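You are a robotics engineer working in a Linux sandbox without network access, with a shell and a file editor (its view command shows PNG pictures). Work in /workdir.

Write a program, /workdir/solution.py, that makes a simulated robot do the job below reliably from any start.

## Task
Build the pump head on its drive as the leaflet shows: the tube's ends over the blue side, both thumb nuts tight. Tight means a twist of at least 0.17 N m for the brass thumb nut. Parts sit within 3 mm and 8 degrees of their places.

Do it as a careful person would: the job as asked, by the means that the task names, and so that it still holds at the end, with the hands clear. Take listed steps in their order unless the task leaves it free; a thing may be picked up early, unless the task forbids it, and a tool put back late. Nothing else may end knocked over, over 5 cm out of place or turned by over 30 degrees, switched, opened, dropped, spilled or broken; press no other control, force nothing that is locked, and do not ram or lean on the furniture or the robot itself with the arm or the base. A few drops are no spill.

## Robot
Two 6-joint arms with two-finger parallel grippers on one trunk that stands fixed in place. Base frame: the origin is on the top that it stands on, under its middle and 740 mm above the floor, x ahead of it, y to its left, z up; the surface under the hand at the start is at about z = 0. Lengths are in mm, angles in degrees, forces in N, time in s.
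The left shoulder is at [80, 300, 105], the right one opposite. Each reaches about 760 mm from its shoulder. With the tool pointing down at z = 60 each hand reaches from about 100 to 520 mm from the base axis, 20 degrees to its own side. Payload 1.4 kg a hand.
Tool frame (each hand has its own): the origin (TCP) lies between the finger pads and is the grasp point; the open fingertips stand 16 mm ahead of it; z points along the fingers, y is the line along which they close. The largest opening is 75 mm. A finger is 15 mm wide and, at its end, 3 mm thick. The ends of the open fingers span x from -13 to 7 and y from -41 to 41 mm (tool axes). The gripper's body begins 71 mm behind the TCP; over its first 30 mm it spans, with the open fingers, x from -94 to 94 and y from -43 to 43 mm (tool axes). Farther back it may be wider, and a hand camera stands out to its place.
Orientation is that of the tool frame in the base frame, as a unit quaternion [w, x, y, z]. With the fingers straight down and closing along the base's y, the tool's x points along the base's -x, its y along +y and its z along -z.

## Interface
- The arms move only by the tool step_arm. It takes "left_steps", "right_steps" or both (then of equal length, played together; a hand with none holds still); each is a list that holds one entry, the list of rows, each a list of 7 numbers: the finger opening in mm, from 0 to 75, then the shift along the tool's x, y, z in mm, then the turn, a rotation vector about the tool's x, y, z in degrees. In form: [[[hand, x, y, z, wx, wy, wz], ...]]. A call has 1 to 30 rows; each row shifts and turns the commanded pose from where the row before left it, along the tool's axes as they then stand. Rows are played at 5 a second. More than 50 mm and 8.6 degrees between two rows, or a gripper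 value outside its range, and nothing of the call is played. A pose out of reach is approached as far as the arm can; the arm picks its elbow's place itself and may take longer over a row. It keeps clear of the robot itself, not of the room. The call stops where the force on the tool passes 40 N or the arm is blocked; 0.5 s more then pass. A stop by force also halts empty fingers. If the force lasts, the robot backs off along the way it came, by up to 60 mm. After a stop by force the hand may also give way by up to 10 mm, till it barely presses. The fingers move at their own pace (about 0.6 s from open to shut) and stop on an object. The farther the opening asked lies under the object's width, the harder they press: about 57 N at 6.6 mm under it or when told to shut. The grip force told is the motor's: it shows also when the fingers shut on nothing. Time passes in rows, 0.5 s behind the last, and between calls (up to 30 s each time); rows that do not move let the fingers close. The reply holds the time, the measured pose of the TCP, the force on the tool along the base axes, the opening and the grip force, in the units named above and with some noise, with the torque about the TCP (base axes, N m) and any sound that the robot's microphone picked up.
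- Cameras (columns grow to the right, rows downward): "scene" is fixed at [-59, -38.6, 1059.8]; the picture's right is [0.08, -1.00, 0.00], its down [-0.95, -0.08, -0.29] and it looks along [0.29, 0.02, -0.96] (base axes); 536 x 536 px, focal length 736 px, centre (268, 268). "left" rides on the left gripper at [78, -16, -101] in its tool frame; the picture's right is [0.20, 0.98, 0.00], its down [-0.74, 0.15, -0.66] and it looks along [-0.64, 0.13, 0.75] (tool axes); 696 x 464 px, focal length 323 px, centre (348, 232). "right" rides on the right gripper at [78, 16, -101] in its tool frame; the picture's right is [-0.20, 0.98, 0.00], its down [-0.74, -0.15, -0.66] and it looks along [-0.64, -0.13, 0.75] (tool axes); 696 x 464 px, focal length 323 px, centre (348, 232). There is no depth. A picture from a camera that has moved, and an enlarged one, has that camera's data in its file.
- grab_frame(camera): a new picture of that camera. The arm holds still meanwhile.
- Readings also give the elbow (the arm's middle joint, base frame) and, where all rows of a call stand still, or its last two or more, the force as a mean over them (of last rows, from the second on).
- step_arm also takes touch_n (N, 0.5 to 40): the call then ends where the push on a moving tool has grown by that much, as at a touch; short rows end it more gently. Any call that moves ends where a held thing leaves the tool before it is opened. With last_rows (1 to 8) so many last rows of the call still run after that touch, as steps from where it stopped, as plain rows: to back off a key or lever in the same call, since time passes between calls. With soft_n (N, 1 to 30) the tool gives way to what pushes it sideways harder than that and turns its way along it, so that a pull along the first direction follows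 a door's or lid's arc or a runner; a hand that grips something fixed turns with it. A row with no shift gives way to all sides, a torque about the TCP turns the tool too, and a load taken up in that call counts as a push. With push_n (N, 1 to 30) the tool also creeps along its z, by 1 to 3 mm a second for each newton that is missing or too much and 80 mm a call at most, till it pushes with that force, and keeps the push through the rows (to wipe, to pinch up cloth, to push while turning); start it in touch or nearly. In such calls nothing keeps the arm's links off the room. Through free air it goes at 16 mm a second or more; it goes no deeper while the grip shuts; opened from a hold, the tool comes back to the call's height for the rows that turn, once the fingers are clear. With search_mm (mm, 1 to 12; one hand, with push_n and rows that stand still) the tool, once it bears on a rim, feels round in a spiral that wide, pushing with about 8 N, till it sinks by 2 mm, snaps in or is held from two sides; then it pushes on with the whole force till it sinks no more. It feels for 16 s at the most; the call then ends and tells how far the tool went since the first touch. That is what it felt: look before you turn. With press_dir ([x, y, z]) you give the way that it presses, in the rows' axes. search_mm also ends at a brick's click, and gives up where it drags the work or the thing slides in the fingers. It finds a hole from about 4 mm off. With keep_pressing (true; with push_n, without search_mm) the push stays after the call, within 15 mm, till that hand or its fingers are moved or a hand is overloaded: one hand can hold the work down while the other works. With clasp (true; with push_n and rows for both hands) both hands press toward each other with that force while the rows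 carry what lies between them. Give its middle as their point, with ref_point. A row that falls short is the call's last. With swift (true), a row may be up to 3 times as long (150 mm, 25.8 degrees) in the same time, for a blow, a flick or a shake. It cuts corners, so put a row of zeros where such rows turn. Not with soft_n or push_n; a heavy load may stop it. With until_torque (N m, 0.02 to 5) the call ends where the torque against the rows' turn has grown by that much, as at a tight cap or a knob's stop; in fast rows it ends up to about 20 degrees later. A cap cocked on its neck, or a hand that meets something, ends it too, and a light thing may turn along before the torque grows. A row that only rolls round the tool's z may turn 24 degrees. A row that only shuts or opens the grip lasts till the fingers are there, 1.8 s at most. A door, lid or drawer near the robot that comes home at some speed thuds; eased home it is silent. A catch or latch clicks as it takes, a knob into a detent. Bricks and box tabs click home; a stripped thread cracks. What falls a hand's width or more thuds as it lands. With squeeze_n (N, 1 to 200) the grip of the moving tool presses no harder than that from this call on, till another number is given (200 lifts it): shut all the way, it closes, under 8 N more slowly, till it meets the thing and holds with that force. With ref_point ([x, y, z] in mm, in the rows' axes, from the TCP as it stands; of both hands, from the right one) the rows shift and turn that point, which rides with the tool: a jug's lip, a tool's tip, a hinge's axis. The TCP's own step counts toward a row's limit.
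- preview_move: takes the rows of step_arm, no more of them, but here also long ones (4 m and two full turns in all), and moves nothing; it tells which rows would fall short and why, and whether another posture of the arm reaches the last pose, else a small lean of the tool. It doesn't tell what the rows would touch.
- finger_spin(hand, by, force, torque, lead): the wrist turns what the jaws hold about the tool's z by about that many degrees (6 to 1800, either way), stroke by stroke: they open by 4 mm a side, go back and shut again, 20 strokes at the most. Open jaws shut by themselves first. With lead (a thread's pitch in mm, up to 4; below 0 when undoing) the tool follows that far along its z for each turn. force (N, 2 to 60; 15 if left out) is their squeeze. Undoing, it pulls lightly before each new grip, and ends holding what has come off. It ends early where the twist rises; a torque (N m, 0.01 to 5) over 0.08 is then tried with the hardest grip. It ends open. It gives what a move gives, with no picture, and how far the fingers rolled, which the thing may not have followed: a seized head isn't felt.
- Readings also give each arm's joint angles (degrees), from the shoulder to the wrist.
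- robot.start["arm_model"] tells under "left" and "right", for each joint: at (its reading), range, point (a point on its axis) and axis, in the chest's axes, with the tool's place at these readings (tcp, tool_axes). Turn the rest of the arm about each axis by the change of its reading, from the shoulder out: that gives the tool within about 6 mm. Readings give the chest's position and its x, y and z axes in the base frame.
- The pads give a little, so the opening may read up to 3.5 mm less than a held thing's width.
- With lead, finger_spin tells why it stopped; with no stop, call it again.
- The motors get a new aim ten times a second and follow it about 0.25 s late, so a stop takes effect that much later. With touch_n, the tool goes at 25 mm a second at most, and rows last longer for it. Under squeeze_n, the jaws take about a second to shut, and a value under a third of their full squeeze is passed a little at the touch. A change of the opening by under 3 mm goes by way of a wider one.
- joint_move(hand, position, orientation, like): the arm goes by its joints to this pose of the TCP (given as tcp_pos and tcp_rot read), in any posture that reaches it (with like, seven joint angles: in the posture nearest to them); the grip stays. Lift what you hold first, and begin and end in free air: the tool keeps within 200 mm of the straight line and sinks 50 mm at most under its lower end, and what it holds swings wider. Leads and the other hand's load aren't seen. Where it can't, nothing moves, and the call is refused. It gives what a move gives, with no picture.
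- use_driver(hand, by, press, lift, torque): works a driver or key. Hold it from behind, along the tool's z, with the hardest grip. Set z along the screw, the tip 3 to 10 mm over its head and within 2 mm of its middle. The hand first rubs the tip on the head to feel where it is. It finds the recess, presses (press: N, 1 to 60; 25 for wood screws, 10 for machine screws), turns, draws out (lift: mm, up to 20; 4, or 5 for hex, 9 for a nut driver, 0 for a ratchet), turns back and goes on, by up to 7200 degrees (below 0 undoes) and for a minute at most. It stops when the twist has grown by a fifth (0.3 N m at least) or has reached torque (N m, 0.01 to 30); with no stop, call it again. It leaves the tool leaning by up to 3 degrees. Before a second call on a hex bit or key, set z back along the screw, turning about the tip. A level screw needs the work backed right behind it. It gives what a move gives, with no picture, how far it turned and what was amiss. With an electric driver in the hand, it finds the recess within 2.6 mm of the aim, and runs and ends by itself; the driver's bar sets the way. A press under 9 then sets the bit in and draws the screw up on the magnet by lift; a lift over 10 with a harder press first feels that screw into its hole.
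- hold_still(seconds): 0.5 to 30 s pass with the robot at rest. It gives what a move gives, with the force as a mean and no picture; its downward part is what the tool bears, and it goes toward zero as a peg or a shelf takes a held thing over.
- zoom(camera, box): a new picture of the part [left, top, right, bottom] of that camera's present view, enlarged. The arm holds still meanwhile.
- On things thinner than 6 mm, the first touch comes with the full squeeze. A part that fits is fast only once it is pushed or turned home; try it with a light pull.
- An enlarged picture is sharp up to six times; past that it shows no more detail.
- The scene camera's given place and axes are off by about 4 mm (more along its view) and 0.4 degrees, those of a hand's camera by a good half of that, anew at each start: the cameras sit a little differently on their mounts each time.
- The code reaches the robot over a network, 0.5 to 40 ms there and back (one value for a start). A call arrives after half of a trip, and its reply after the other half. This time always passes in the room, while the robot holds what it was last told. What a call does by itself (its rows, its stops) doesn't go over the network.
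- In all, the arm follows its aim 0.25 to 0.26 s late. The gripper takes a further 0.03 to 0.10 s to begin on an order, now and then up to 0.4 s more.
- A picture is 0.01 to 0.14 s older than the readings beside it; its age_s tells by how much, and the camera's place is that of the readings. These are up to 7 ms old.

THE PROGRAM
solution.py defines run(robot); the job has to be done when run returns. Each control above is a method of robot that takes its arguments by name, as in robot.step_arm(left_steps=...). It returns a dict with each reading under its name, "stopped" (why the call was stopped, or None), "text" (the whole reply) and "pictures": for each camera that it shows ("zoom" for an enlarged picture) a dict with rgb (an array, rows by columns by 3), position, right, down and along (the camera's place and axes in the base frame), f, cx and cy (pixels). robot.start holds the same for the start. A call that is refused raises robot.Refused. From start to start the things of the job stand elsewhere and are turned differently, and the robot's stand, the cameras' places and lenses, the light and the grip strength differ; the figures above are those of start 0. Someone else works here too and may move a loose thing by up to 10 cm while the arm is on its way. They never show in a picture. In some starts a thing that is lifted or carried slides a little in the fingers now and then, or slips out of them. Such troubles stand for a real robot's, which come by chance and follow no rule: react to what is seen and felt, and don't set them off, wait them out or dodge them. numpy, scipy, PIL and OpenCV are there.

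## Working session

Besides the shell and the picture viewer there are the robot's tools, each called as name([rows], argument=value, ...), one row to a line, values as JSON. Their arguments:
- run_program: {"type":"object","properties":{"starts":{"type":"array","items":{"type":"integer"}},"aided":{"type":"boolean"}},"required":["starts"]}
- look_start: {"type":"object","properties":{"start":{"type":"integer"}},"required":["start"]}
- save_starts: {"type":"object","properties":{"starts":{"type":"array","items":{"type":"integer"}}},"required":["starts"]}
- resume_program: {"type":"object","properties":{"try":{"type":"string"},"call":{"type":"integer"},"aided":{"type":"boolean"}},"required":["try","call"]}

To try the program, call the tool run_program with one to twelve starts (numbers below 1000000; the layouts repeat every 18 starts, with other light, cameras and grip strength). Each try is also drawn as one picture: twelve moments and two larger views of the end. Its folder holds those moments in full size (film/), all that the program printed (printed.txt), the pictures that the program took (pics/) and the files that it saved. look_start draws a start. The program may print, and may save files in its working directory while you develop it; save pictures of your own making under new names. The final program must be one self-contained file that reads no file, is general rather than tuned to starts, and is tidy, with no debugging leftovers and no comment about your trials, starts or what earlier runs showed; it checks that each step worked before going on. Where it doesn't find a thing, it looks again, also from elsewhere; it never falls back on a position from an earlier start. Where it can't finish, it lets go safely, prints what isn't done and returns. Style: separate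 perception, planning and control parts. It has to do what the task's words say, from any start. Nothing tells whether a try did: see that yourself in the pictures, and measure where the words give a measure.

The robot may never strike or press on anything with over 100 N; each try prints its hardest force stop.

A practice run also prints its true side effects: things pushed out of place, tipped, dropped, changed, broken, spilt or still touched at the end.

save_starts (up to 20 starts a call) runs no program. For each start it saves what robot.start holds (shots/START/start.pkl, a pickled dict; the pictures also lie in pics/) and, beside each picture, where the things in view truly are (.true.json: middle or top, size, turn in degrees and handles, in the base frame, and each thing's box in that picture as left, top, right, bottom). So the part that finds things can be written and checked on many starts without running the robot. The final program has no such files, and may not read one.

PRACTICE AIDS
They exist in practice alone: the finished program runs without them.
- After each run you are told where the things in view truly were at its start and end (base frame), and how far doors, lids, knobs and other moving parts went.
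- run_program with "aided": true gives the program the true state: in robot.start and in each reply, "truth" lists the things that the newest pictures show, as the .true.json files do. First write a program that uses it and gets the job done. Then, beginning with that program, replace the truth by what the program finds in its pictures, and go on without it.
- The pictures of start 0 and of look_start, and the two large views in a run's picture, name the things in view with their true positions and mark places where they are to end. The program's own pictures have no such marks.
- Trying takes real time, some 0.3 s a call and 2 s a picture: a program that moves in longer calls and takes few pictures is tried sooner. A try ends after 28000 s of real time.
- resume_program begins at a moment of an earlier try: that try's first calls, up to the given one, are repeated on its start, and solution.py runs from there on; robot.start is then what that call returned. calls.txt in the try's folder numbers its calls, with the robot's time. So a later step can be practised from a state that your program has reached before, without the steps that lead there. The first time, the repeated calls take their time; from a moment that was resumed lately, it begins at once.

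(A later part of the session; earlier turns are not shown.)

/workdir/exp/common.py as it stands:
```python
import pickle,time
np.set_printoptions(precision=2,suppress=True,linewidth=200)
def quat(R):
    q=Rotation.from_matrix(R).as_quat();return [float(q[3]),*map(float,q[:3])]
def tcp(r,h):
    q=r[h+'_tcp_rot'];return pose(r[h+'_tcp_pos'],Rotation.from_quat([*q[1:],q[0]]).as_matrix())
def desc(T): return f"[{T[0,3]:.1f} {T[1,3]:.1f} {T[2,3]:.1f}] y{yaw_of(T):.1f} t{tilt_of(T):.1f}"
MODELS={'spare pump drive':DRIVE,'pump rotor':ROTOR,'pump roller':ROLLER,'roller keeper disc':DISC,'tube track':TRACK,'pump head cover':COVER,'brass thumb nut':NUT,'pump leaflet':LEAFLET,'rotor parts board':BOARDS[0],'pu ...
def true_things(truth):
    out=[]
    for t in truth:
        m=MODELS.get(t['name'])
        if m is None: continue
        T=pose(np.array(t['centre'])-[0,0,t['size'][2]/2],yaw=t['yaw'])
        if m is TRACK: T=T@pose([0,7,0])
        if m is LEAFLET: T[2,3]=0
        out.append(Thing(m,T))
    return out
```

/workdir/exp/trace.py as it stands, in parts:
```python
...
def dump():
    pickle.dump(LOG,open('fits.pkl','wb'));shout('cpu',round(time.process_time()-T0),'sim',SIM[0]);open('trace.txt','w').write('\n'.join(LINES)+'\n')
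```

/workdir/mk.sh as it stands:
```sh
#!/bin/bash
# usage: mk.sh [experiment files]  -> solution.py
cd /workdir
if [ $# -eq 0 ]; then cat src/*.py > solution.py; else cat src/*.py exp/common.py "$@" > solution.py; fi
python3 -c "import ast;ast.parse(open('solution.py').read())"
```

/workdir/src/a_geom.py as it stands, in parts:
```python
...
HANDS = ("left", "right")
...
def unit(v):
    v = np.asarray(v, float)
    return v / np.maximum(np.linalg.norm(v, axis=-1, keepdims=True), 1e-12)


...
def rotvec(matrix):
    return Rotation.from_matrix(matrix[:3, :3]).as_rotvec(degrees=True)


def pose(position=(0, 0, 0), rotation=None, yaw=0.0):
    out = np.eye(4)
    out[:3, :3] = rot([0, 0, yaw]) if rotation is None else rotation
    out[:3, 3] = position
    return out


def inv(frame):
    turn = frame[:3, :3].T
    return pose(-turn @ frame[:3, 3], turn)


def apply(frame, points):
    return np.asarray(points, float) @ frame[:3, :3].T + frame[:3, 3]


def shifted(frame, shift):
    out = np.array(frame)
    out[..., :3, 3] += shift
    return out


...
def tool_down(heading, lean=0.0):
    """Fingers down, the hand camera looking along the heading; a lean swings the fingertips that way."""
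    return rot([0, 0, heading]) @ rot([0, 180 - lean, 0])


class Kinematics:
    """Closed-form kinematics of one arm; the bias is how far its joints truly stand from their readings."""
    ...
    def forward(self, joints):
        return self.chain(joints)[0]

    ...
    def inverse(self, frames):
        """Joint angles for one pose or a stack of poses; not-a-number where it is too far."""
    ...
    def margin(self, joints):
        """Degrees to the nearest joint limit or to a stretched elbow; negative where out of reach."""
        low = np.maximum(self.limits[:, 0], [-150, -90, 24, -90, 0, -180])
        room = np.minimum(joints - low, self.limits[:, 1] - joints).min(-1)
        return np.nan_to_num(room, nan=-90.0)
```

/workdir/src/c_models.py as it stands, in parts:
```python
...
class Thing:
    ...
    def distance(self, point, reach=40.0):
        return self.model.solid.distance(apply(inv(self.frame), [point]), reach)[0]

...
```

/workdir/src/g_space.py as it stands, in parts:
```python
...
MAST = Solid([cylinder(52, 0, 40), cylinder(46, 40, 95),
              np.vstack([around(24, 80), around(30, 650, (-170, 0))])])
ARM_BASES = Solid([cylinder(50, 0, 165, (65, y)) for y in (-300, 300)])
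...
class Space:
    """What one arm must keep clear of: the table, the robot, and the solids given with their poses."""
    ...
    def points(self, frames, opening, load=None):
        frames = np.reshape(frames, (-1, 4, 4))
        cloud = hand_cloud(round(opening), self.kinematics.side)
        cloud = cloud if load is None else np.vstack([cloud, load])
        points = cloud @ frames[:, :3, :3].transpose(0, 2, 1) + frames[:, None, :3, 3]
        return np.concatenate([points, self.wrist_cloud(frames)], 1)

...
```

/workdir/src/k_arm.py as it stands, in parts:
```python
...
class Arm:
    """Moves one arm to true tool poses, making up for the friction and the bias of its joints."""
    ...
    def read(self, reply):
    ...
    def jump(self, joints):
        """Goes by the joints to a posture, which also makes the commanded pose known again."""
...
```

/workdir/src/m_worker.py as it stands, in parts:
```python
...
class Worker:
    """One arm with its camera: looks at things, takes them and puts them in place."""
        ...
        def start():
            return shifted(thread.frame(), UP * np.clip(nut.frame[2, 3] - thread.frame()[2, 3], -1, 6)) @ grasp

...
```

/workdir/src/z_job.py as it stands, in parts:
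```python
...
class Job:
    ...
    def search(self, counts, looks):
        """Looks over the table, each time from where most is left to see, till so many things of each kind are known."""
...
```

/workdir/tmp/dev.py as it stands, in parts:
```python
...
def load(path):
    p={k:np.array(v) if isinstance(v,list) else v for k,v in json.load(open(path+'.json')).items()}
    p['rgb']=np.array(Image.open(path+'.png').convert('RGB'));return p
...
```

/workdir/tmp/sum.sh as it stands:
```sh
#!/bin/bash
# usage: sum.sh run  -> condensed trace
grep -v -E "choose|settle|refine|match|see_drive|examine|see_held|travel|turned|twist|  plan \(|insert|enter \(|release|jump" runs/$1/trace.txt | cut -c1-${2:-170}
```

View /workdir/tmp/a.png

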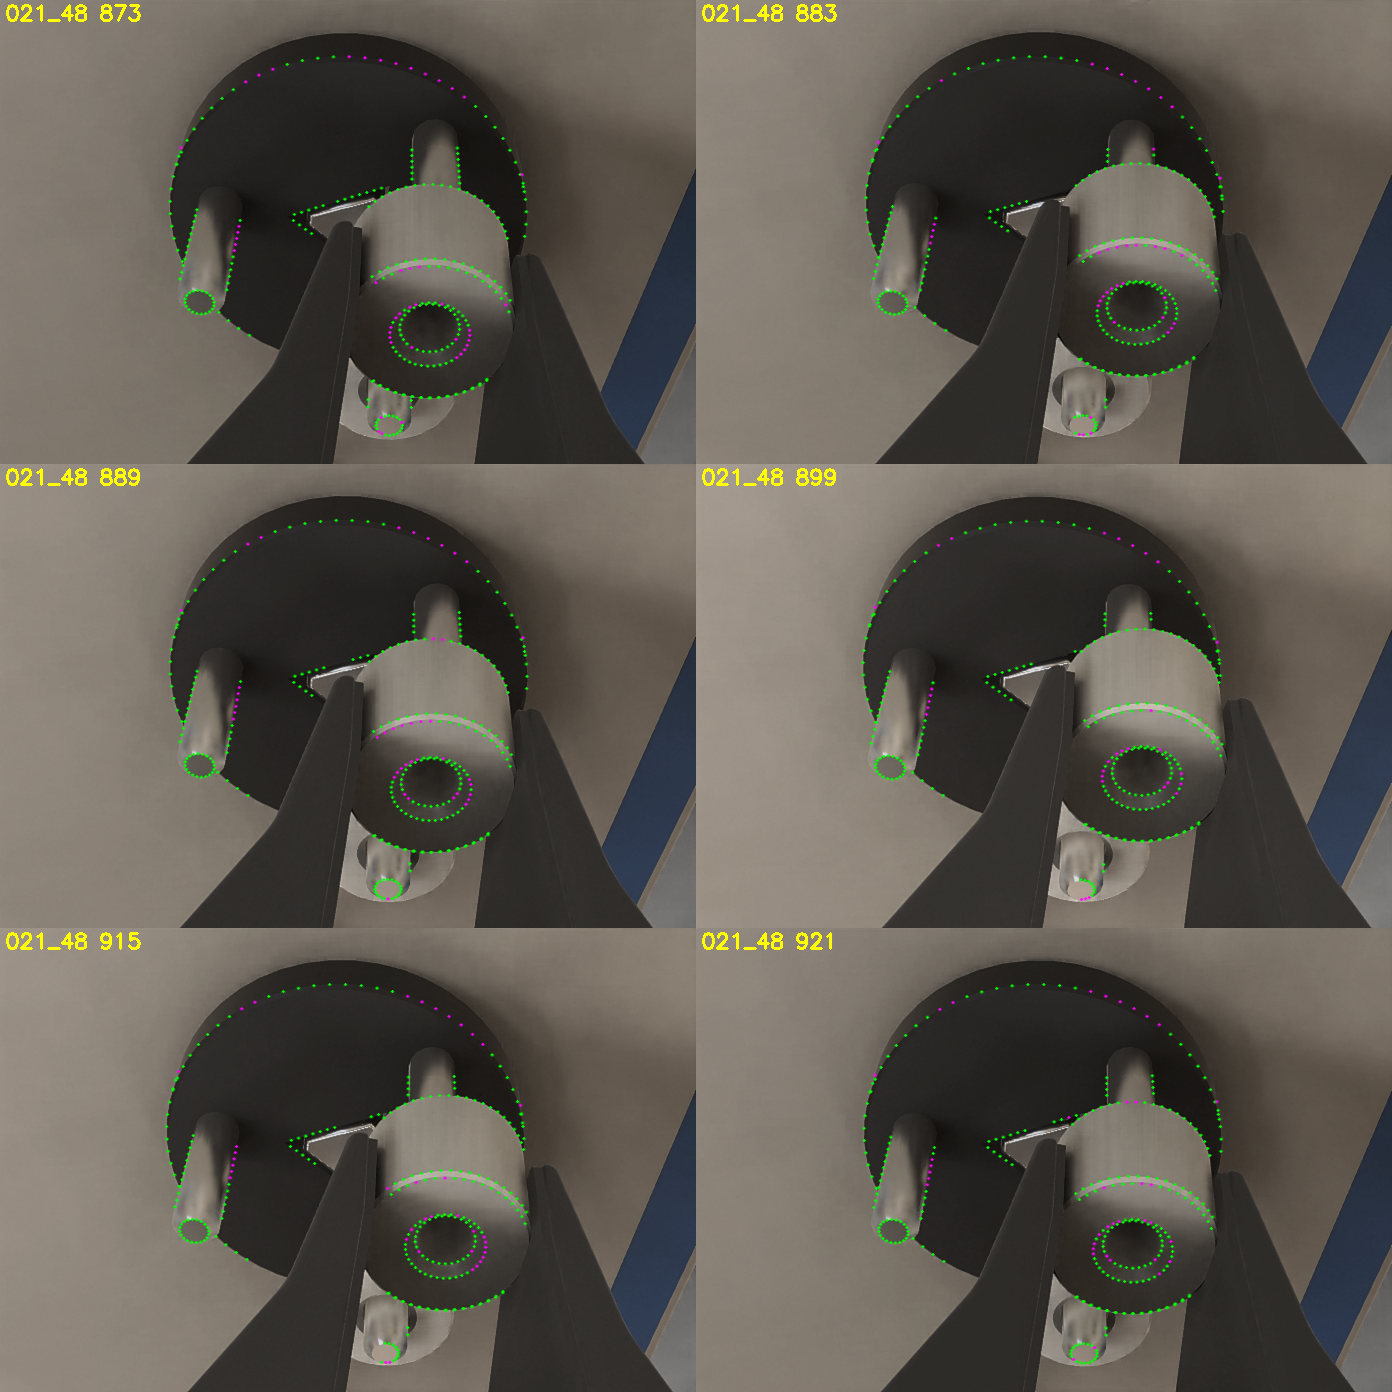

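```bash
cd /workdir && grep -h ">> \|REFUSED\|!! stopped" runs/021_start*/trace.txt | grep -v "torque grew" | sed 's/.left_\?joint.*//; s/"left joi.*//' | cut -c1-260 | head -40; grep -c "" runs/021_start50/trace.txt; tmp/sum.sh 021_start50 200 | sed -n 1,90p | grep -v "see_work\|>>"
```

```text
  32    51s     >> step_arm ['time: 51.0', "left hand out of reach, approached as far as the arm can: row 24 (row 24: the arm would meet the robot's body; short by 11.0 mm and 7.0 degrees)", 
  33    51s     REFUSED joint_move it found no way there; nothing moved
  39    58s     >> step_arm ['time: 58.2', "left hand out of reach, approached as far as the arm can: row 2 (row 2: the arm would meet the robot's body; short by 16.0 mm and 2.0 degrees)", 
  82   110s     >> step_arm ['time: 109.8', "left hand out of reach, approached as far as the arm can: row 4 (row 4: the arm would meet the robot's body; short by 4.0 mm and 0.0 degrees)", 
  38    64s     >> step_arm ['time: 64.4', "left hand out of reach, approached as far as the arm can: row 4 (row 4: the arm would meet the robot's body; short by 7.0 mm and 1.0 degrees)", 
  40    66s     >> step_arm ['time: 65.5', "left hand out of reach, approached as far as the arm can: row 3 (row 3: the arm would meet the robot's body; short by 7.0 mm and 1.0 degrees)", 
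  41    66s     >> step_arm ['time: 66.2', "left hand out of reach, approached as far as the arm can: row 1 (row 1: the arm would meet the robot's body; short by 6.0 mm and 2.0 degrees)", 
  42    67s     >> step_arm ['time: 67.0', "left hand out of reach, approached as far as the arm can: row 1 (row 1: the arm would meet the robot's body; short by 7.0 mm and 2.0 degrees)", 
  43    68s     >> step_arm ['time: 67.7', "left hand out of reach, approached as far as the arm can: row 1 (row 1: the arm would meet the robot's body; short by 7.0 mm and 2.0 degrees)", 
  44    68s     >> step_arm ['time: 68.4', "left hand out of reach, approached as far as the arm can: row 1 (row 1: the arm would meet the robot's body; short by 3.0 mm and 0.0 degrees)", 
  46    72s     !! stopped step_arm stopped in row 8 (left hand): the held thing left the tool; the commanded pose is now the measured one
  73    93s     >> step_arm ['time: 92.9', "left hand out of reach, approached as far as the arm can: row 4 (row 4: the arm would meet the robot's body; short by 7.0 mm and 1.0 degrees)", 
  75    94s     >> step_arm ['time: 94.2', "left hand out of reach, approached as far as the arm can: row 4 (row 4: the arm would meet the robot's body; short by 7.0 mm and 1.0 degrees)", 
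  76    95s     >> step_arm ['time: 95.0', "left hand out of reach, approached as far as the arm can: row 1 (row 1: the arm would meet the robot's body; short by 6.0 mm and 2.0 degrees)", 
  77    96s     >> step_arm ['time: 95.7', "left hand out of reach, approached as far as the arm can: row 1 (row 1: the arm would meet the robot's body; short by 6.0 mm and 2.0 degrees)", 
  78    96s     >> step_arm ['time: 96.4', "left hand out of reach, approached as far as the arm can: row 1 (row 1: the arm would meet the robot's body; short by 6.0 mm and 2.0 degrees)", 
  79    97s     >> step_arm ['time: 97.1', "left hand out of reach, approached as far as the arm can: row 1 (row 1: the arm would meet the robot's body; short by 3.0 mm and 0.0 degrees)", 
  84   103s     >> step_arm ['time: 102.8', 
  98   113s       >> step_arm ['time: 112.7', 'left hand out of reach, approached as far as the arm can: row 9 (row 9: joint 4 at its end (1 is at the shoulder); short by 5.0 mm and 4.0 degrees)', 
  74    96s     >> step_arm ['time: 96.1', "left hand out of reach, approached as far as the arm can: row 4 (row 4: the arm would meet the robot's body; short by 6.0 mm and 1.0 degrees)", 
  77    98s     >> step_arm ['time: 98.4', "left hand out of reach, approached as far as the arm can: row 1 (row 1: the arm would meet the robot's body; short by 3.0 mm and 0.0 degrees)", 
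 100   128s       >> step_arm ['time: 127.7', 'left hand out of reach, approached as far as the arm can: row 10 (row 10: joint 4 at its end (1 is at the shoulder); short by 26.0 mm and 7.0 degrees)', 
 446   502s     >> step_arm ['time: 502.5', "left hand out of reach, approached as far as the arm can: row 4 (row 4: the arm would meet the robot's body; short by 4.0 mm and 1.0 degrees)", 
 448   503s     >> step_arm ['time: 503.3', "left hand out of reach, approached as far as the arm can: row 1 (row 1: the arm would meet the robot's body; short by 6.0 mm and 1.0 degrees)", 
 449   504s     >> step_arm ['time: 504.0', "left hand out of reach, approached as far as the arm can: row 1 (row 1: the arm would meet the robot's body; short by 5.0 mm and 1.0 degrees)", 
 450   505s     >> step_arm ['time: 504.8', "left hand out of reach, approached as far as the arm can: row 1 (row 1: the arm would meet the robot's body; short by 5.0 mm and 1.0 degrees)", 
 451   506s     >> step_arm ['time: 505.5', "left hand out of reach, approached as far as the arm can: row 1 (row 1: the arm would meet the robot's body; short by 4.0 mm and 0.0 degrees)", 
 102   144s     >> step_arm ['time: 144.1', "left hand out of reach, approached as far as the arm can: row 16 (row 16: the arm would meet the robot's body; short by 14.0 mm and 2.0 degrees)", 
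 103   144s     REFUSED joint_move it found no way there; nothing moved
 109   151s     >> step_arm ['time: 151.2', "left hand out of reach, approached as far as the arm can: row 2 (row 2: the arm would meet the robot's body; short by 18.0 mm and 1.0 degrees)", 
 110   151s     REFUSED joint_move it found no way there; nothing moved
 116   159s     >> step_arm ['time: 158.6', "left hand out of reach, approached as far as the arm can: row 3 (row 3: the arm would meet the robot's body; short by 21.0 mm and 0.0 degrees)", 
 117   159s     REFUSED joint_move it found no way there; nothing moved
 123   166s     >> step_arm ['time: 166.0', "left hand out of reach, approached as far as the arm can: row 3 (row 3: the arm would meet the robot's body; short by 17.0 mm and 0.0 degrees)", 
 129   170s     >> step_arm ['time: 170.3', "left hand out of reach, approached as far as the arm can: row 3 (row 3: the arm would meet the robot's body; short by 5.0 mm and 1.0 degrees)", 
 130   171s     >> step_arm ['time: 171.0', "left hand out of reach, approached as far as the arm can: row 1 (row 1: the arm would meet the robot's body; short by 8.0 mm and 3.0 degrees)", 
 131   172s     >> step_arm ['time: 171.8', "left hand out of reach, approached as far as the arm can: row 1 (row 1: the arm would meet the robot's body; short by 7.0 mm and 3.0 degrees)", 
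 132   172s     >> step_arm ['time: 172.5', "left hand out of reach, approached as far as the arm can: row 1 (row 1: the arm would meet the robot's body; short by 8.0 mm and 3.0 degrees)", 
 133   173s     >> step_arm ['time: 173.2', "left hand out of reach, approached as far as the arm can: row 1 (row 1: the arm would meet the robot's body; short by 4.0 mm and 0.0 degrees)", 
 217   275s     >> step_arm ['time: 275.4', "right hand out of reach, approached as far as the arm can: row 4 (row 4: the arm would meet the robot's body; short by 6.0 mm and 1.0 degrees)", "right joints allow a turn about the tool's z of: [10.0, 0.0]"]
1055
   0     0s  survey ()
   2     3s    search ((leaflet drive rotor roller disc track cover nut) 7)
  12     3s     scan from [ -45. -189. 1151.] cpu 27 ((leaflet[611.0 -95.9 -3.9] y-88.5 t0.9 drive[315.9 -137.4 -6.7] y-154.4 t0.2 rotor board[311.5 105.2 -1.0] y-90.3 t0.1 disc[345.6 59.0 7.0] y9.7 t
  19    34s     scan from [ 220. -421.  267.] cpu 8 ((track[281.8 -397.9 3.8] y-92.3 t1.5 cover[442.2 -430.6 13.2] y141.7 t2.0) (housing board[330.3 -402.5 4.5] y87.6 t1.2))
  19    34s  mount (seat[ 0.  0. 58.])
  19    34s    plan -> (left rotor[453.2 0.7 0.2] y66.1 t1.2 seat[ 0.  0. 58.]) cpu 37
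  20    45s   l meet_drive ()
  24    49s   l pick (rotor[453.2 0.7 0.2] y66.1 t1.2 seat[ 0.  0. 58.])
  27    52s     l see_loose -> rotor[460.9 4.4 0.2] y66.2 t0.6
  61    93s     l see_mounted -> rotor[0.7 0.2 57.8] y-120.2 t0.2
  61    93s  mount (seat[ 0. 18.  8.])
  61    93s    plan -> (right roller[159.3 -151.0 -0.2] y-0.0 t0.3 seat[ 0. 18.  8.]) cpu 40
  62    98s   r meet_drive ()
  66   100s   r pick (roller[159.3 -151.0 -0.2] y-0.0 t0.3 seat[ 0. 18.  8.])
  69   104s     r see_loose -> roller[158.9 -153.0 -0.2] y-0.0 t0.9
 100   138s     r see_mounted -> roller[15.9 -9.8 66.4] y179.6 t0.5
 100   138s  mount (seat[-16.  -9.   8.])
 100   138s    plan -> (left roller[82.1 159.5 -0.1] y-0.0 t1.0 seat[-16.  -9.   8.]) cpu 42
 101   140s   l pick (roller[82.1 159.5 -0.1] y-0.0 t1.0 seat[-16.  -9.   8.])
 103   144s     REFUSED joint_move it found no way there; nothing moved
 103   144s  recover ()
 103   144s   l get_clear ()
 106   148s   r get_clear ()
 108   150s  mount (seat[-16.  -9.   8.])
 108   150s    plan -> (left roller[82.1 159.5 -0.1] y-0.0 t1.0 seat[-16.  -9.   8.]) cpu 43
 108   150s   l pick (roller[82.1 159.5 -0.1] y-0.0 t1.0 seat[-16.  -9.   8.])
 110   151s     REFUSED joint_move it found no way there; nothing moved
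 110   151s  recover ()
 110   151s   l get_clear ()
 113   155s   r get_clear ()
 115   157s  mount (seat[-16.  -9.   8.])
 115   157s    plan -> (left roller[82.1 159.5 -0.1] y-0.0 t1.0 seat[-16.  -9.   8.]) cpu 43
 115   157s   l pick (roller[82.1 159.5 -0.1] y-0.0 t1.0 seat[-16.  -9.   8.])
 117   159s     REFUSED joint_move it found no way there; nothing moved
 117   159s  recover ()
 117   159s   l get_clear ()
 120   163s   r get_clear ()
 122   165s  mount (seat[-16.  -9.   8.])
 122   165s    plan -> (left roller[82.1 159.5 -0.1] y-0.0 t1.0 seat[-16.  -9.   8.]) cpu 43
 122   165s   l pick (roller[82.1 159.5 -0.1] y-0.0 t1.0 seat[-16.  -9.   8.])
 125   166s     l see_loose -> roller[80.1 156.8 16.5] y0.0 t0.2
 136   176s  recover ()
 136   176s   l get_clear ()
 139   181s   r get_clear ()
 141   183s  mount (seat[-16.  -9.   8.])
 145   183s    plan -> (left roller[416.1 140.2 9.0] y179.0 t89.4 spot[170.0 45.0 0.0] y0.0 t0.0) cpu 46
 145   183s   l pick (roller[416.1 140.2 9.0] y179.0 t89.4 spot[170.0 45.0 0.0] y0.0 t0.0)
 149   189s     l see_loose -> roller[433.7 141.8 9.0] y179.1 t89.4
 158   200s   l put_down (spot[170.0 45.0 0.0] y0.0 t0.0)
 164   212s    plan -> (right roller[170.0 45.0 0.0] y-90.0 t0.0 seat[-16.  -9.   8.]) cpu 47
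 165   216s   r pick (roller[170.0 45.0 0.0] y-90.0 t0.0 seat[-16.  -9.   8.])
 168   219s     r see_loose -> roller[167.0 43.2 0.0] y-90.0 t1.8
 202   261s     r see_mounted -> roller[-1.1 17.2 66.0] y104.8 t0.4
 202   261s  mount (seat[16. -9.  8.])
 202   261s      search ((roller) 16)
 212   261s       scan from [ -45. -189. 1151.] cpu 4 ((housing board[332.8 -407.0 -0.7] y90.2 t0.1 roller[82.0 159.5 -0.1] y-0.0 t1.0) ())
 212   261s    plan -> (right roller[82.0 159.5 -0.1] y-0.0 t1.0 seat[16. -9.  8.]) cpu 55
 212   261s   r pick (roller[82.0 159.5 -0.1] y-0.0 t1.0 seat[16. -9.  8.])
 215   271s     r see_loose -> roller[80.9 164.7 -0.1] y-0.0 t1.5
 225   284s  recover ()
 225   284s   l get_clear ()
 227   286s   r get_clear ()
 230   291s  mount (seat[16. -9.  8.])
 230   291s      search ((roller) 16)
 237   295s       scan from [154. -13. 266.] cpu 1 ((roller[85.7 158.4 9.5] y105.5 t93.1) ())
 239   295s    plan -> (left roller[85.7 158.4 9.5] y105.5 t93.1 spot[170.0 45.0 0.0] y0.0 t0.0) cpu 58
 240   301s   l pick (roller[85.7 158.4 9.5] y105.5 t93.1 spot[170.0 45.0 0.0] y0.0 t0.0)
 243   304s     SETBACK in see_loose the roller is not where it was
 243   304s  recover ()
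```

```bash
cd /workdir && cat > exp/body.py <<'E'
def run(robot):
    rng=np.random.default_rng(int(abs(robot.start['left_tcp_pos'][0]*100)))
    arms={h:Arm(robot,h) for h in HANDS}
    for a in arms.values(): a.jump(Worker.PARKED)
    out=[];t0=time.time()
    for n in range(420):
        hand=HANDS[n%2];a=arms[hand];k=a.as_read
        mast=n%6>=4
        z=rng.choice([18,25,40,70,110]);lean=rng.choice([0,0,0,-10,10,20,30,-20]);roll=rng.uniform(-115,115)
        if mast:
            ang=np.radians(rng.uniform(-20,130))*k.side
            pts=[np.array([r*np.cos(ang),r*np.sin(ang),z]) for r in np.linspace(230,56,30)]
        else:
            ang=-np.radians(rng.uniform(-100,105))*k.side
            pts=[np.array([*(k.base+r*np.array([np.cos(ang),np.sin(ang)])),z]) for r in np.linspace(270,96,30)]
        frames=[pose(p,tool_down(np.degrees(np.arctan2(*(p[:2]-k.base)[::-1]))+roll,lean)) for p in pts]
        q=k.inverse(np.array(frames));ok=k.margin(q)>0.5
        frames=[f for f,o in zip(frames,ok) if o]
        if len(frames)<5: continue
        opening=float(rng.choice([20,33,64]))
        last=k.forward(a.aim);rows=[]
        for f in frames:
            s=inv(last)@f;rows.append([opening,*map(float,s[:3,3]),*map(float,rotvec(s))]);last=f
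        try: r=robot.preview_move(**{hand+'_steps':[rows]})
        except robot.Refused as e: print('refused',e);continue
        out.append(dict(hand=hand,mast=mast,frames=np.array(frames),opening=opening,text=r['text']))
        if n<4: print(r['text'][:600],list(r))
    pickle.dump(dict(out=out,start={k:v for k,v in robot.start.items() if k!='pictures'}),open('body.pkl','wb'))
E
./mk.sh exp/body.py
```

```text
(no output)
```

run_program(starts=[0,6,13])

```text
start 0: the program ran to its end; ended at 12 s after 417 calls; force stops 0; side effects: none; picture: runs/022_start0/film.png
truly, at the start (base frame, mm): spare pump drive middle [244.0, 62.0, 53.0], turned -18.0 degrees; pump rotor middle [189.0, 279.0, 19.0], turned -38.0 degrees; pump roller middle [102.0, 37.0, 8.0], turned -170.0 degrees; pump roller middle [416.0, 263.0, 8.0], turned 169.0 degrees; pump roller middle [413.0, 85.0, 8.0], turned -126.0 degrees; roller keeper disc middle [322.0, 226.0, 18.0], turned -109.0 degrees; tube track middle [201.0, -152.0, 23.0], turned -135.0 degrees; pump head cover middle [341.0, -248.0, 28.0], turned -99.0 degrees; brass thumb nut middle [402.0, -63.0, 8.0], turned 148.0 degrees; brass thumb nut middle [464.0, -249.0, 8.0], turned -98.0 degrees; rotor parts board middle [290.0, 274.0, 8.0], turned -89.0 degrees; pump housing board middle [269.0, -237.0, 8.0], turned -99.0 degrees; yellow spill cloth middle [476.0, 484.0, 21.0], its own corners [[498.0, 519.0, 3.0], [463.0, 588.0, 14.0], [392.0, 454.0, 3.0], [527.0, 362.0, 3.0]], 36% lying open; white spill cloth middle [289.0, 508.0, 18.0], its own corners [[362.0, 527.0, 3.0], [244.0, 467.0, 3.0], [165.0, 573.0, 3.0], [405.0, 571.0, 3.0]], 45% lying open; pump leaflet middle [558.0, 44.0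, 133.0], turned -95.0 degrees
truly, at the end (base frame, mm): spare pump drive middle [244.0, 62.0, 53.0], turned -18.0 degrees; pump rotor middle [189.0, 279.0, 19.0], turned -38.0 degrees; pump roller middle [102.0, 37.0, 8.0], turned -170.0 degrees; pump roller middle [416.0, 263.0, 8.0], turned 169.0 degrees; pump roller middle [413.0, 85.0, 8.0], turned -126.0 degrees; roller keeper disc middle [322.0, 226.0, 18.0], turned -109.0 degrees; tube track middle [201.0, -152.0, 23.0], turned -135.0 degrees; pump head cover middle [341.0, -248.0, 28.0], turned -99.0 degrees; brass thumb nut middle [402.0, -63.0, 8.0], turned 148.0 degrees; brass thumb nut middle [464.0, -249.0, 8.0], turned -98.0 degrees; rotor parts board middle [290.0, 274.0, 8.0], turned -89.0 degrees; pump housing board middle [269.0, -237.0, 8.0], turned -99.0 degrees; white spill cloth middle [289.0, 508.0, 18.0], its own corners [[362.0, 527.0, 3.0], [244.0, 467.0, 3.0], [165.0, 573.0, 3.0], [405.0, 571.0, 3.0]], 45% lying open; yellow spill cloth middle [476.0, 484.0, 21.0], its own corners [[498.0, 519.0, 3.0], [463.0, 588.0, 14.0], [392.0, 454.0, 3.0], [527.0, 362.0, 3.0]], 36% lying open; pump leaflet middle [558.0, 44.0, 133.0], turned -95.0 degrees
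left hand would fall short: row 29, 30 (row 29: the arm would meet the robot's body; short by 6.0 mm and 0.0 degrees; no clear posture reaches the last pose from here) ['stopped', 'text', 'left hand would fall short', 'pictures']
right hand would fall short: row 1, 2, 3, 4, 5, 6, 7, 8, 9, 10, 11, 12, 13, 14, 15, 16, 17, 18, 19, 20, 21, 22, 23, 24, 25, 26, 27, 28, 29, 30 (row 1: the arm would meet the robot's body; short by 94.0 mm and 30.0 degrees; no clear posture reaches the last pose from here) ['stopped', 'text', 'right hand would fall short', 'pictures']
left hand would fall short: row 28, 29, 30 (row 28: the arm would meet the robot's body; short by 4.0 mm and 0.0 degrees; no clear posture reaches the last pose from here) ['stopped', 'text', 'left hand would fall short', 'pictures']
right hand would fall short: row 29, 30 (row 29: the arm would meet the robot's body; short by 8.0 mm and 0.0 degrees; no clear posture reaches the last pose from here; it does with the tool turned by [-27.0, 13.0, 0.0] degrees about the base axes) ['stopped', 'text', 'right hand would fall short', 'pictures']

start 6: the program ran to its end; ended at 21 s after 416 calls; force stops 0; side effects: none; picture: runs/022_start6/film.png
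truly, at the start (base frame, mm): spare pump drive middle [169.0, 106.0, 53.0], turned -172.0 degrees; pump rotor middle [474.0, 327.0, 16.0], turned -71.0 degrees; pump roller middle [205.0, 213.0, 8.0], turned 141.0 degrees; pump roller middle [450.0, 250.0, 8.0], turned -178.0 degrees; pump roller middle [443.0, 99.0, 8.0], turned 34.0 degrees; roller keeper disc middle [351.0, 281.0, 18.0], turned -117.0 degrees; tube track middle [299.0, -230.0, 23.0], turned 175.0 degrees; pump head cover middle [211.0, -355.0, 12.0], turned -159.0 degrees; brass thumb nut middle [333.0, 172.0, 8.0], turned 130.0 degrees; brass thumb nut middle [364.0, 70.0, 8.0], turned -145.0 degrees; rotor parts board middle [325.0, 332.0, 8.0], turned -97.0 degrees; pump housing board middle [323.0, -196.0, 8.0], turned -93.0 degrees; white spill cloth middle [339.0, 558.0, 18.0], its own corners [[412.0, 577.0, 3.0], [294.0, 517.0, 3.0], [215.0, 623.0, 3.0], [455.0, 621.0, 3.0]], 45% lying open; yellow spill cloth middle [526.0, 534.0, 21.0], its own corners [[548.0, 569.0, 3.0], [513.0, 638.0, 14.0], [442.0, 504.0, 3.0], [577.0, 412.0, 3.0]], 36% lying open; pump leaflet middle [619.0, 97.0, 133.0], turned -89.0 degrees
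truly, at the end (base frame, mm): spare pump drive middle [169.0, 106.0, 53.0], turned -172.0 degrees; pump rotor middle [474.0, 327.0, 16.0], turned -71.0 degrees; pump roller middle [205.0, 213.0, 8.0], turned 141.0 degrees; pump roller middle [450.0, 250.0, 8.0], turned -178.0 degrees; pump roller middle [443.0, 99.0, 8.0], turned 34.0 degrees; roller keeper disc middle [351.0, 281.0, 18.0], turned -117.0 degrees; tube track middle [299.0, -230.0, 23.0], turned 175.0 degrees; pump head cover middle [211.0, -355.0, 12.0], turned -159.0 degrees; brass thumb nut middle [333.0, 172.0, 8.0], turned 130.0 degrees; brass thumb nut middle [364.0, 70.0, 8.0], turned -145.0 degrees; rotor parts board middle [325.0, 332.0, 8.0], turned -97.0 degrees; pump housing board middle [323.0, -196.0, 8.0], turned -93.0 degrees; white spill cloth middle [339.0, 558.0, 18.0], its own corners [[412.0, 577.0, 3.0], [294.0, 517.0, 3.0], [215.0, 623.0, 3.0], [455.0, 621.0, 3.0]], 45% lying open; yellow spill cloth middle [526.0, 534.0, 21.0], its own corners [[548.0, 569.0, 3.0], [513.0, 638.0, 14.0], [442.0, 504.0, 3.0], [577.0, 412.0, 3.0]], 36% lying open
left hand would fall short: row 26, 27, 28, 29, 30 (row 26: the arm would meet the robot's body; short by 5.0 mm and 0.0 degrees; no clear posture reaches the last pose from here) ['stopped', 'text', 'left hand would fall short', 'pictures']
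right hand would fall short: row 1, 2, 3, 4, 5, 6, 7, 8, 9, 10, 11, 12, 13, 14, 15, 16, 17, 18, 19, 20, 21, 22, 23, 24, 25, 26, 27, 28, 29, 30 (row 1: the arm would meet the robot's body; short by 87.0 mm and 18.0 degrees; no clear posture reaches the last pose from here) ['stopped', 'text', 'right hand would fall short', 'pictures']
left hand would fall short: row 1, 2, 3, 4, 5, 6, 7, 8, 9, 10, 11, 12, 13 (row 1: joint 4 at its end (1 is at the shoulder); short by 307.0 mm and 138.0 degrees; another posture of the arm reaches the last pose) ['stopped', 'text', 'left hand would fall short', 'pictures']
every row is in reach ['stopped', 'text', 'every row is in reach', 'pictures']

start 13: the program ran to its end; ended at 17 s after 415 calls; force stops 0; side effects: none; picture: runs/022_start13/film.png
truly, at the start (base frame, mm): spare pump drive middle [325.0, 136.0, 53.0], turned -161.0 degrees; pump rotor middle [178.0, 220.0, 16.0], turned -60.0 degrees; pump roller middle [451.0, 265.0, 8.0], turned 172.0 degrees; pump roller middle [379.0, 278.0, 8.0], turned 92.0 degrees; pump roller middle [209.0, 358.0, 8.0], turned 151.0 degrees; roller keeper disc middle [367.0, 369.0, 18.0], turned -110.0 degrees; tube track middle [177.0, -60.0, 21.0], turned -115.0 degrees; pump head cover middle [400.0, -107.0, 28.0], turned 162.0 degrees; brass thumb nut middle [459.0, 70.0, 8.0], turned -130.0 degrees; brass thumb nut middle [126.0, 145.0, 8.0], turned 36.0 degrees; rotor parts board middle [335.0, 417.0, 8.0], turned -90.0 degrees; pump leaflet middle [620.0, 195.0, 133.0], turned -93.0 degrees; pump housing board middle [318.0, -76.0, 8.0], turned -94.0 degrees; yellow spill cloth middle [526.0, 634.0, 21.0], its own corners [[548.0, 669.0, 3.0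], [513.0, 738.0, 14.0], [442.0, 604.0, 3.0], [577.0, 512.0, 3.0]], 36% lying open; white spill cloth middle [339.0, 658.0, 18.0], its own corners [[412.0, 677.0, 3.0], [294.0, 617.0, 3.0], [215.0, 723.0, 3.0], [455.0, 721.0, 3.0]], 45% lying open
truly, at the end (base frame, mm): spare pump drive middle [325.0, 136.0, 53.0], turned -161.0 degrees; pump rotor middle [178.0, 220.0, 16.0], turned -60.0 degrees; pump roller middle [451.0, 265.0, 8.0], turned 172.0 degrees; pump roller middle [379.0, 278.0, 8.0], turned 92.0 degrees; pump roller middle [209.0, 358.0, 8.0], turned 151.0 degrees; roller keeper disc middle [367.0, 369.0, 18.0], turned -110.0 degrees; tube track middle [177.0, -60.0, 21.0], turned -115.0 degrees; pump head cover middle [400.0, -107.0, 28.0], turned 162.0 degrees; brass thumb nut middle [459.0, 70.0, 8.0], turned -130.0 degrees; brass thumb nut middle [126.0, 145.0, 8.0], turned 36.0 degrees; rotor parts board middle [335.0, 417.0, 8.0], turned -90.0 degrees; pump housing board middle [318.0, -76.0, 8.0], turned -94.0 degrees; white spill cloth middle [339.0, 658.0, 18.0], its own corners [[412.0, 677.0, 3.0], [294.0, 617.0, 3.0], [215.0, 723.0, 3.0], [455.0, 721.0, 3.0]], 45% lying open; pump leaflet middle [620.0, 195.0, 133.0], turned -93.0 degrees
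left hand would fall short: row 26, 27, 28, 29, 30 (row 26: the arm would meet the robot's body; short by 8.0 mm and 0.0 degrees; no clear posture reaches the last pose from here; it does with the tool turned by [18.0, 24.0, -4.0] degrees about the base axes) ['stopped', 'text', 'left hand would fall short', 'pictures']
right hand would fall short: row 26, 27, 28, 29, 30 (row 26: the arm would meet the robot's body; short by 8.0 mm and 0.0 degrees; no clear posture reaches the last pose from here) ['stopped', 'text', 'right hand would fall short', 'pictures']
every row is in reach ['stopped', 'text', 'every row is in reach', 'pictures']
every row is in reach ['stopped', 'text', 'every row is in reach', 'pictures']
```

```bash
cd /workdir && export OMP_NUM_THREADS=1 OPENBLAS_NUM_THREADS=1 && cat > tmp/t7.py <<'E'
exec(open('/workdir/tmp/dev.py').read())
import re
B=[]
for s in (0,6,13):
    d=pickle.load(open(f'runs/022_start{s}/body.pkl','rb'));st=d['start']
    K={h:Kinematics(st['arm_model'][h],np.array(st['chest position'])) for h in HANDS}
    for o in d['out']:
        k=K[o['hand']];m=re.search(r'short: row ([\d, ]+) \(row (\d+): ([^;]+); short by (\S+) mm and (\S+) deg',o['text'])
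        if not m: B.append(dict(o,k=k,ok=len(o['frames']),bad=None));continue
        rows=[int(x) for x in m.group(1).split(',')]
        if rows[0]==1 or 'body' not in m.group(3): continue
        B.append(dict(o,k=k,ok=rows[0]-1,bad=rows[0]-1,short=float(m.group(4))))
if __name__=='__main__':
  print(len(B),sum(b['bad'] is not None for b in B))
  for mast in (False,True):
    print('mast',mast);T=[]
    for b in B:
        if b['mast']!=mast or b['bad'] is None: continue
        k=b['k'];f=b['frames'][b['bad']];step=b['frames'][b['bad']-1][:3,3]-f[:3,3]
        f=shifted(f,unit(step)*min(b['short'],np.linalg.norm(step)));q=k.inverse(f)
        sp=Space(k,[]);P=sp.points(f,b['opening'])[0]
        dm,db=MAST.distance(P,80),ARM_BASES.distance(P,80)
        d=np.minimum(dm,db);i=d.argmin()
        T.append((q[5]*k.side,k.side,*q[:5],np.linalg.norm(f[:2,3]-k.base),np.linalg.norm(f[:2,3]),f[2,3],dm.min(),db.min(),*apply(inv(f),P[i]),P[i,2]))
    T=np.array(sorted(T));np.set_printoptions(precision=0,suppress=True,linewidth=200,threshold=100000,formatter={'float':lambda x:f'{x:5.0f}'})
    print(' roll side q1 q2 q3 q4 q5 rbase rmast z dmast dbase point zpoint');print(T[::max(1,len(T)//60)])
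E
python3 tmp/t7.py
```

```text
932 830
mast False
 roll side q1 q2 q3 q4 q5 rbase rmast z dmast dbase point zpoint
[[ -116    -1   -61   -19   142    65   108   156   459    25    80    38   -79   -58   -65   113]
 [ -103    -1    44   -33   139    76   100   130   247    70    80    11   -50   -58   -70   148]
 [  -99     1   -96   -18   143    59    60   168   474    25    80    57   -22   -58   -70    96]
 [  -91    -1    32   -34   141    73    90   132   243    70    80    27   -63   -43   -86   156]
 [  -87    -1    38   -25   149    56    90   150   228    18    80    48   -32   -43   -86   104]
 [  -84    -1    -6   -29   151    59    80   142   306    25    80    30   -47   -43   -86   101]
 [  -79    -1   -63   -24   146    57    90   150   440    25    80    38    -3   -58   -70    95]
 [  -76    -1   -88   -19   145    54    90   162   467    18    80    67     7   -43   -86   104]
 [  -74     1   -57   -19   145    54    90   162   467    18    80    67    -9   -43   -86   104]
 [  -70    -1   -61   -34   134    83    81   117   387   110    80     6   -41   -58   -70   172]
 [  -66    -1    -8   -29   141    72    81   126   305    70    80    27     7   -43   -86   156]
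 [  -62     1     7   -36   147    59    72   136   332    40    80    16     7   -58   -70   103]
 [  -59    -1   -25   -26   149    57    90   126   367    18    80    28     7   -43   -86   104]
 [  -57    -1   -21   -29   139    70    90   125   360    70    80    27     7   -43   -86   156]
 [  -53    -1    55   -23   142    61    90   138   202    40    80    43     7   -43   -86   126]
 [  -51    -1   -80   -36   155    43   114   162   465    18    80    44   -23   -21  -200   203]
 [  -47    -1    18   -17   138    73    75   126   240    70    80    35     7   -43   -86   153]
 [  -45    -1    65   -43   155    54   104   118   231    18    80    11     7   -43   -86    96]
 [  -42    -1    63   -31   130    80    90   108   210   110    80     8     7   -58   -50   160]
 [  -39    -1   -60   -19   143    64    84   114   397    40    80    31     7   -43   -86   126]
 [  -38    -1    -8   -21   137    72    84   113   319    70    80    15     7   -58   -50   120]
 [  -36    -1   -12   -18   130    85    78   108   305   110    80    20     7   -43   -50   159]
 [  -32    -1  -106   -31   131    81    90   100   404   110    80    17     7   -58   -70   180]
 [  -29     1   -83   -17   144    53    90   138   442    18    80    10    94   -30  -118   136]
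 [  -27     1     6   -14   142    52    90   150   369    18    80     8    94   -30  -118   136]
 [  -23     1    37    -5   137    67    98   113   317    40    80     0    94   -30   -86   153]
 [  -18    -1   -65   -13   131    71    87   126   424    70    80    16    94     2   -86   171]
 [  -17     1   -56   -13   136    57    90   156   457    40    80     6    94   -30  -118   158]
 [  -15     1    68   -10   139    51    90   162   202    18    62    10    94   -30  -118   136]
 [  -12    -1  -107    -1   139    62    86   105   408    18    80     7    94     2   -86   131]
 [  -10    -1   -35   -11   141    60    88   114   389    25    80    -8    94     2   -86   126]
 [   -8     1    10   -22   134    58    89   168   354    70    80     1    94   -16  -110   162]
 [   -5     1   -20   -27   138    50    88   190   435    70    80     7    94   -30  -118   149]
 [   -2     1   -79     4   133    63    91   126   432    18    80    17    94    -2   -86   131]
 [   -0    -1   -14   -14   141    43    90   186   421    18    80    18    94     2  -118   118]
 [    3     1   -67   -11   138    53    90   156   460    25    80    11    94    -2  -118   143]
 [    7    -1   -49    -0   132    68    93   119   418    40    80     3    94    30   -86   153]
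 [   10    -1   -77   -18   138    50    88   180   486    40    80    13    94    30  -118   140]
 [   12    -1   -43   -10   137    53    90   162   451    25    80     9    94    30  -118   143]
 [   16    -1   -89   -11   138    53    90   161   463    25    80    14    94    30  -118   143]
 [   22    -1   -76     1   134    63    98   132   435    25    80    20    94    30   -86   138]
 [   25    -1    62   -33   142    44    76   201   178    70    67    11    94    30  -118   125]
 [   28     1   -13   -35   152    54    95   114   362    18    80     8    66    -2  -118   123]
 [   30    -1   -33   -19   144    56    90   132   420    25    80     4    94    30  -118   143]
 [   31    -1   -47   -31   139    71    90   102   404    70    80    -6    66    30   -86   156]
 [   34     1    21   -30   139    71    90   106   281    70    80    19     7    43   -86   156]
 [   36     1   -46   -23   148    55    90   119   399    18    80    32     7    43   -86   104]
 [   40     1   -71   -15   143    53    90   150   451    18    80    55     7    58   -70    88]
 [   42    -1    -2   -12   147    59   104   114   400    18    80    21     7    42   -50    67]
 [   46    -1     8   -19   146    60    97   120   379    25    80    29     7    43   -86   111]
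 [   49     1  -108    -8   140    55    82   161   466    18    80    77     7    43   -86   104]
 [   52     1    61   -53   147    67   114   114   267    70    80    -4     7    43   -86   141]
 [   54     1    -7   -17   145    64    74   130   288    40    80    32     7    43   -86   123]
 [   56     1    -9   -27   145    62    90   126   337    40    80    28     7    43   -86   126]
 [   62     1   -62   -24   146    57    90   138   428    25    80    27     7    58   -70    95]
 [   65     1    44   -25   144    62    90   138   220    40    80    42     7    43   -86   126]
 [   69     1    -1   -23   152    58    71   138   267    25    80    31   -22    42   -70    83]
 [   71     1    22   -35   132    83    90   112   263   110    80    22    -3    36   -70   180]
 [   77     1    31   -35   140    70   110   132   305    70    80    28     7    43   -86   148]
 [   80    -1   -14   -34   148    61    60   141   352    40    80    29     7    43   -86   111]
 [   84    -1    74   -28   137    69    70   154   171    70    50    55   -89   -36   -47   145]
 [   88    -1    14   -37   132    85    70   113   306   110    80    14    -3    42   -70   177]
 [   92     1   -14   -29   150    60   110   132   392    18    80    36     7    43   -86    96]
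 [  100    -1    25   -28   149    61    80   138   319    18    80    21   -50    58   -70    96]
 [  113     1    23   -24   147    64   109   136   322    18    80    20   -79    58   -65   106]]
mast True
 roll side q1 q2 q3 q4 q5 rbase rmast z dmast dbase point zpoint
[[ -116    -1    81     8   120    65   118   257   150    25   -14    80    94     2  -118    80]
 [ -104     1    92     8    99    76    80   308    62   110   -20    80   -98    20   -50   176]
 [ -102    -1    81     4   120    56    90   287    62    40    -5    80    66     2   -86   126]
 [  -99     1    94    -3   113    68   100   281   115   110    -4    80   -98    42   -50   142]
 [  -94    -1    75    11   114    54    80   319    74    40     8    80     7   -12    14    28]
 [  -91     1    87    -8   137    51    90   215   146    18     4    80   -94    43   -60    78]
 [  -86    -1    70     3   128    51    70   268    62    40    -3    80     7    10    16    27]
 [  -82    -1    98    -7   113    71   110   247    67   110     8    80     7    12     6   102]
 [  -78     1    89     0   124    56    90   253   121    40    -7    80   -89    10   -47    87]
 [  -75    -1    99   -10   116    69   109   237    74   110     7    80     7    20     6   102]
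 [  -74     1    87     8   116    56    90   284   121    40    -7    80   -89   -36   -47    87]
 [  -72     1    88    10   106    64    90   301   110    70    -5    80   -98   -37   -50   120]
 [  -66    -1    73    10   113    57    90   289   104    40    -3    80    94    30   -86   126]
 [  -65    -1    79     5   119    56    90   265    79    40     1    80    66    30   -86   126]
 [  -61    -1    68    11   118    60    72   257    80    40     8    80     7    21     9    34]
 [  -58    -1    80    -3   131    52    90   216   103    25    16    80     7    43   -86   111]
 [  -54    -1    84    -5   128    51    98   236    97    40     6    80     7    43   -50    88]
 [  -52     1    87     5   112    63    90   264   115    70    -4    80   -98   -43   -50   120]
 [  -46     1   100    -4   112    72    90   226    92   110    -7    80   -98    32   -50   160]
 [  -43     1    83     3   126    50    90   232   139    18   -10    80   -98   -36   -50    68]
 [  -40     1    91    30    89    69    96   333   104    40     7    63   -41   -42   -70   102]
 [  -36     1    77    -3   129    30    71   304    98    40    -2    80   -49   -48   -32    92]
 [  -33    -1    78     9   118    53    90   257   102    25    16    80     7    43   -86   111]
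 [  -29     1    91    42    77    79   100   336   110    25    18    29     7   -43   -86   108]
 [  -24    -1    79    26    95    69    86   301    90    40     6    80     7    37     1    40]
 [  -17    -1    77    22   106    62    87   270   104    18    20    80     7    43   -86   104]
 [  -14    -1    83    13   102    64    90   286    84    70    10    80     7    30   -35   105]
 [  -13    -1    88    17    88    75    90   308    62   110     2    80     7    12    14    96]
 [  -11     1    84    17   107    46    88   333   104    25    13    80     7   -43   -86   108]
 [   -8    -1    83    22    97    60    90   319    95    40    -1    80     7    58   -50    90]
 [   -6    -1    82    22   101    57    90   314   101    25    16    80     7    43   -86   111]
 [   -2     1    86    10   106    64    90   269    86    70     7    80   -29   -28   -31   101]
 [    6    -1    90    10    97    73    90   276    68   110    -1    80    -4    32    16    94]
 [   10    -1    90    17    88    75    90   306    67   110     7    80   -11    14     7   103]
 [   11     1    84    25    96    58    90   330    91    25    10    77     7   -43   -70    95]
 [   17    -1    89     4   104    72    90   249    92   110    17    80   -20    22    -2   112]
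 [   19     1    81     7   121    52    90   241   104    25    16    80    -9   -43   -86   111]
 [   22     1    80    32    82    84    82   297    73    70     4    70     7   -21     9    64]
 [   23    -1    87    23    96    61    90   326    98    40    16    80    -3    36   -70   110]
 [   29     1    96   -17   131    48   100   228    84    70     3    80   -33   -25   -16    96]
 [   31    -1    79     5   126    23    73   337   104    18    21    80   -50    36   -70   104]
 [   34     1    85    -5   128    49    96   235    98    40    -1    80     7   -58   -50    88]
 [   38     1    86    14   111    47    96   318    77    25    -1    80     7   -42   -70    93]
 [   41    -1    78    -1   127    46    83   249   134    25     0    80   -98    36   -50    91]
 [   43    -1    99    -4   112    72    90   225    92   110   -14    80   -98   -16   -50   160]
 [   46     1    78     8   115    56    90   267    90    40    13    80     7   -36   -50    90]
 [   50     1    76    21   102    56    90   326   109    25    -3    80    94   -30   -86   111]
 [   52    -1    81    13   113    42    74   336   104    25    12    80   -52    37   -35    76]
 [   54    -1    82     7   123    51    90   255   139    18   -12    80   -98    58   -50    68]
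 [   60     1    75    15   110    50    99   323   134    25    -1    80    94   -30   -86    93]
 [   63    -1    85    -2   125    48    72   267    78    40    -9    80   -98    10   -50   121]
 [   67    -1    82    17   110    53    90   314   146    18    -1    80   -98    43   -70    88]
 [   69    -1    91    13   117    58   109   278   152    40    -9    80   -98    10   -70    72]
 [   71     1    75     6   110    63    90   284    92    70    -6    80    94   -30   -86   156]
 [   72    -1    83    15   107    58    90   317   140    40    -5    80   -98    36   -50    90]
 [   77     1    85    -5   132    51   100   229    97    25     6    80     7   -43   -70    93]
 [   79    -1    87     0   116    60    70   276    62    70   -11    80   -98   -17   -50   151]
 [   85     1    79    11   115    53    90   304    74    25   -10    80    94    -2  -118   143]
 [   87    -1    83     1   128    51    80   253   116    18   -12    80   -89   -35   -47    80]
 [   89    -1    93    -8   142    46   110   223   176    25     4    80   -86  -100  -147   134]
 [   94     1    96    -2   118    65   110   254    68    70    -1    80     2   -25   -24    92]
 [  104     1    87     8   120    55   100   288    62    18    -7    80    66    -2  -118   123]
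 [  110    -1    83    10   116    58    81   300   110    25    -9    80   -80   -35   -44    82]]
```

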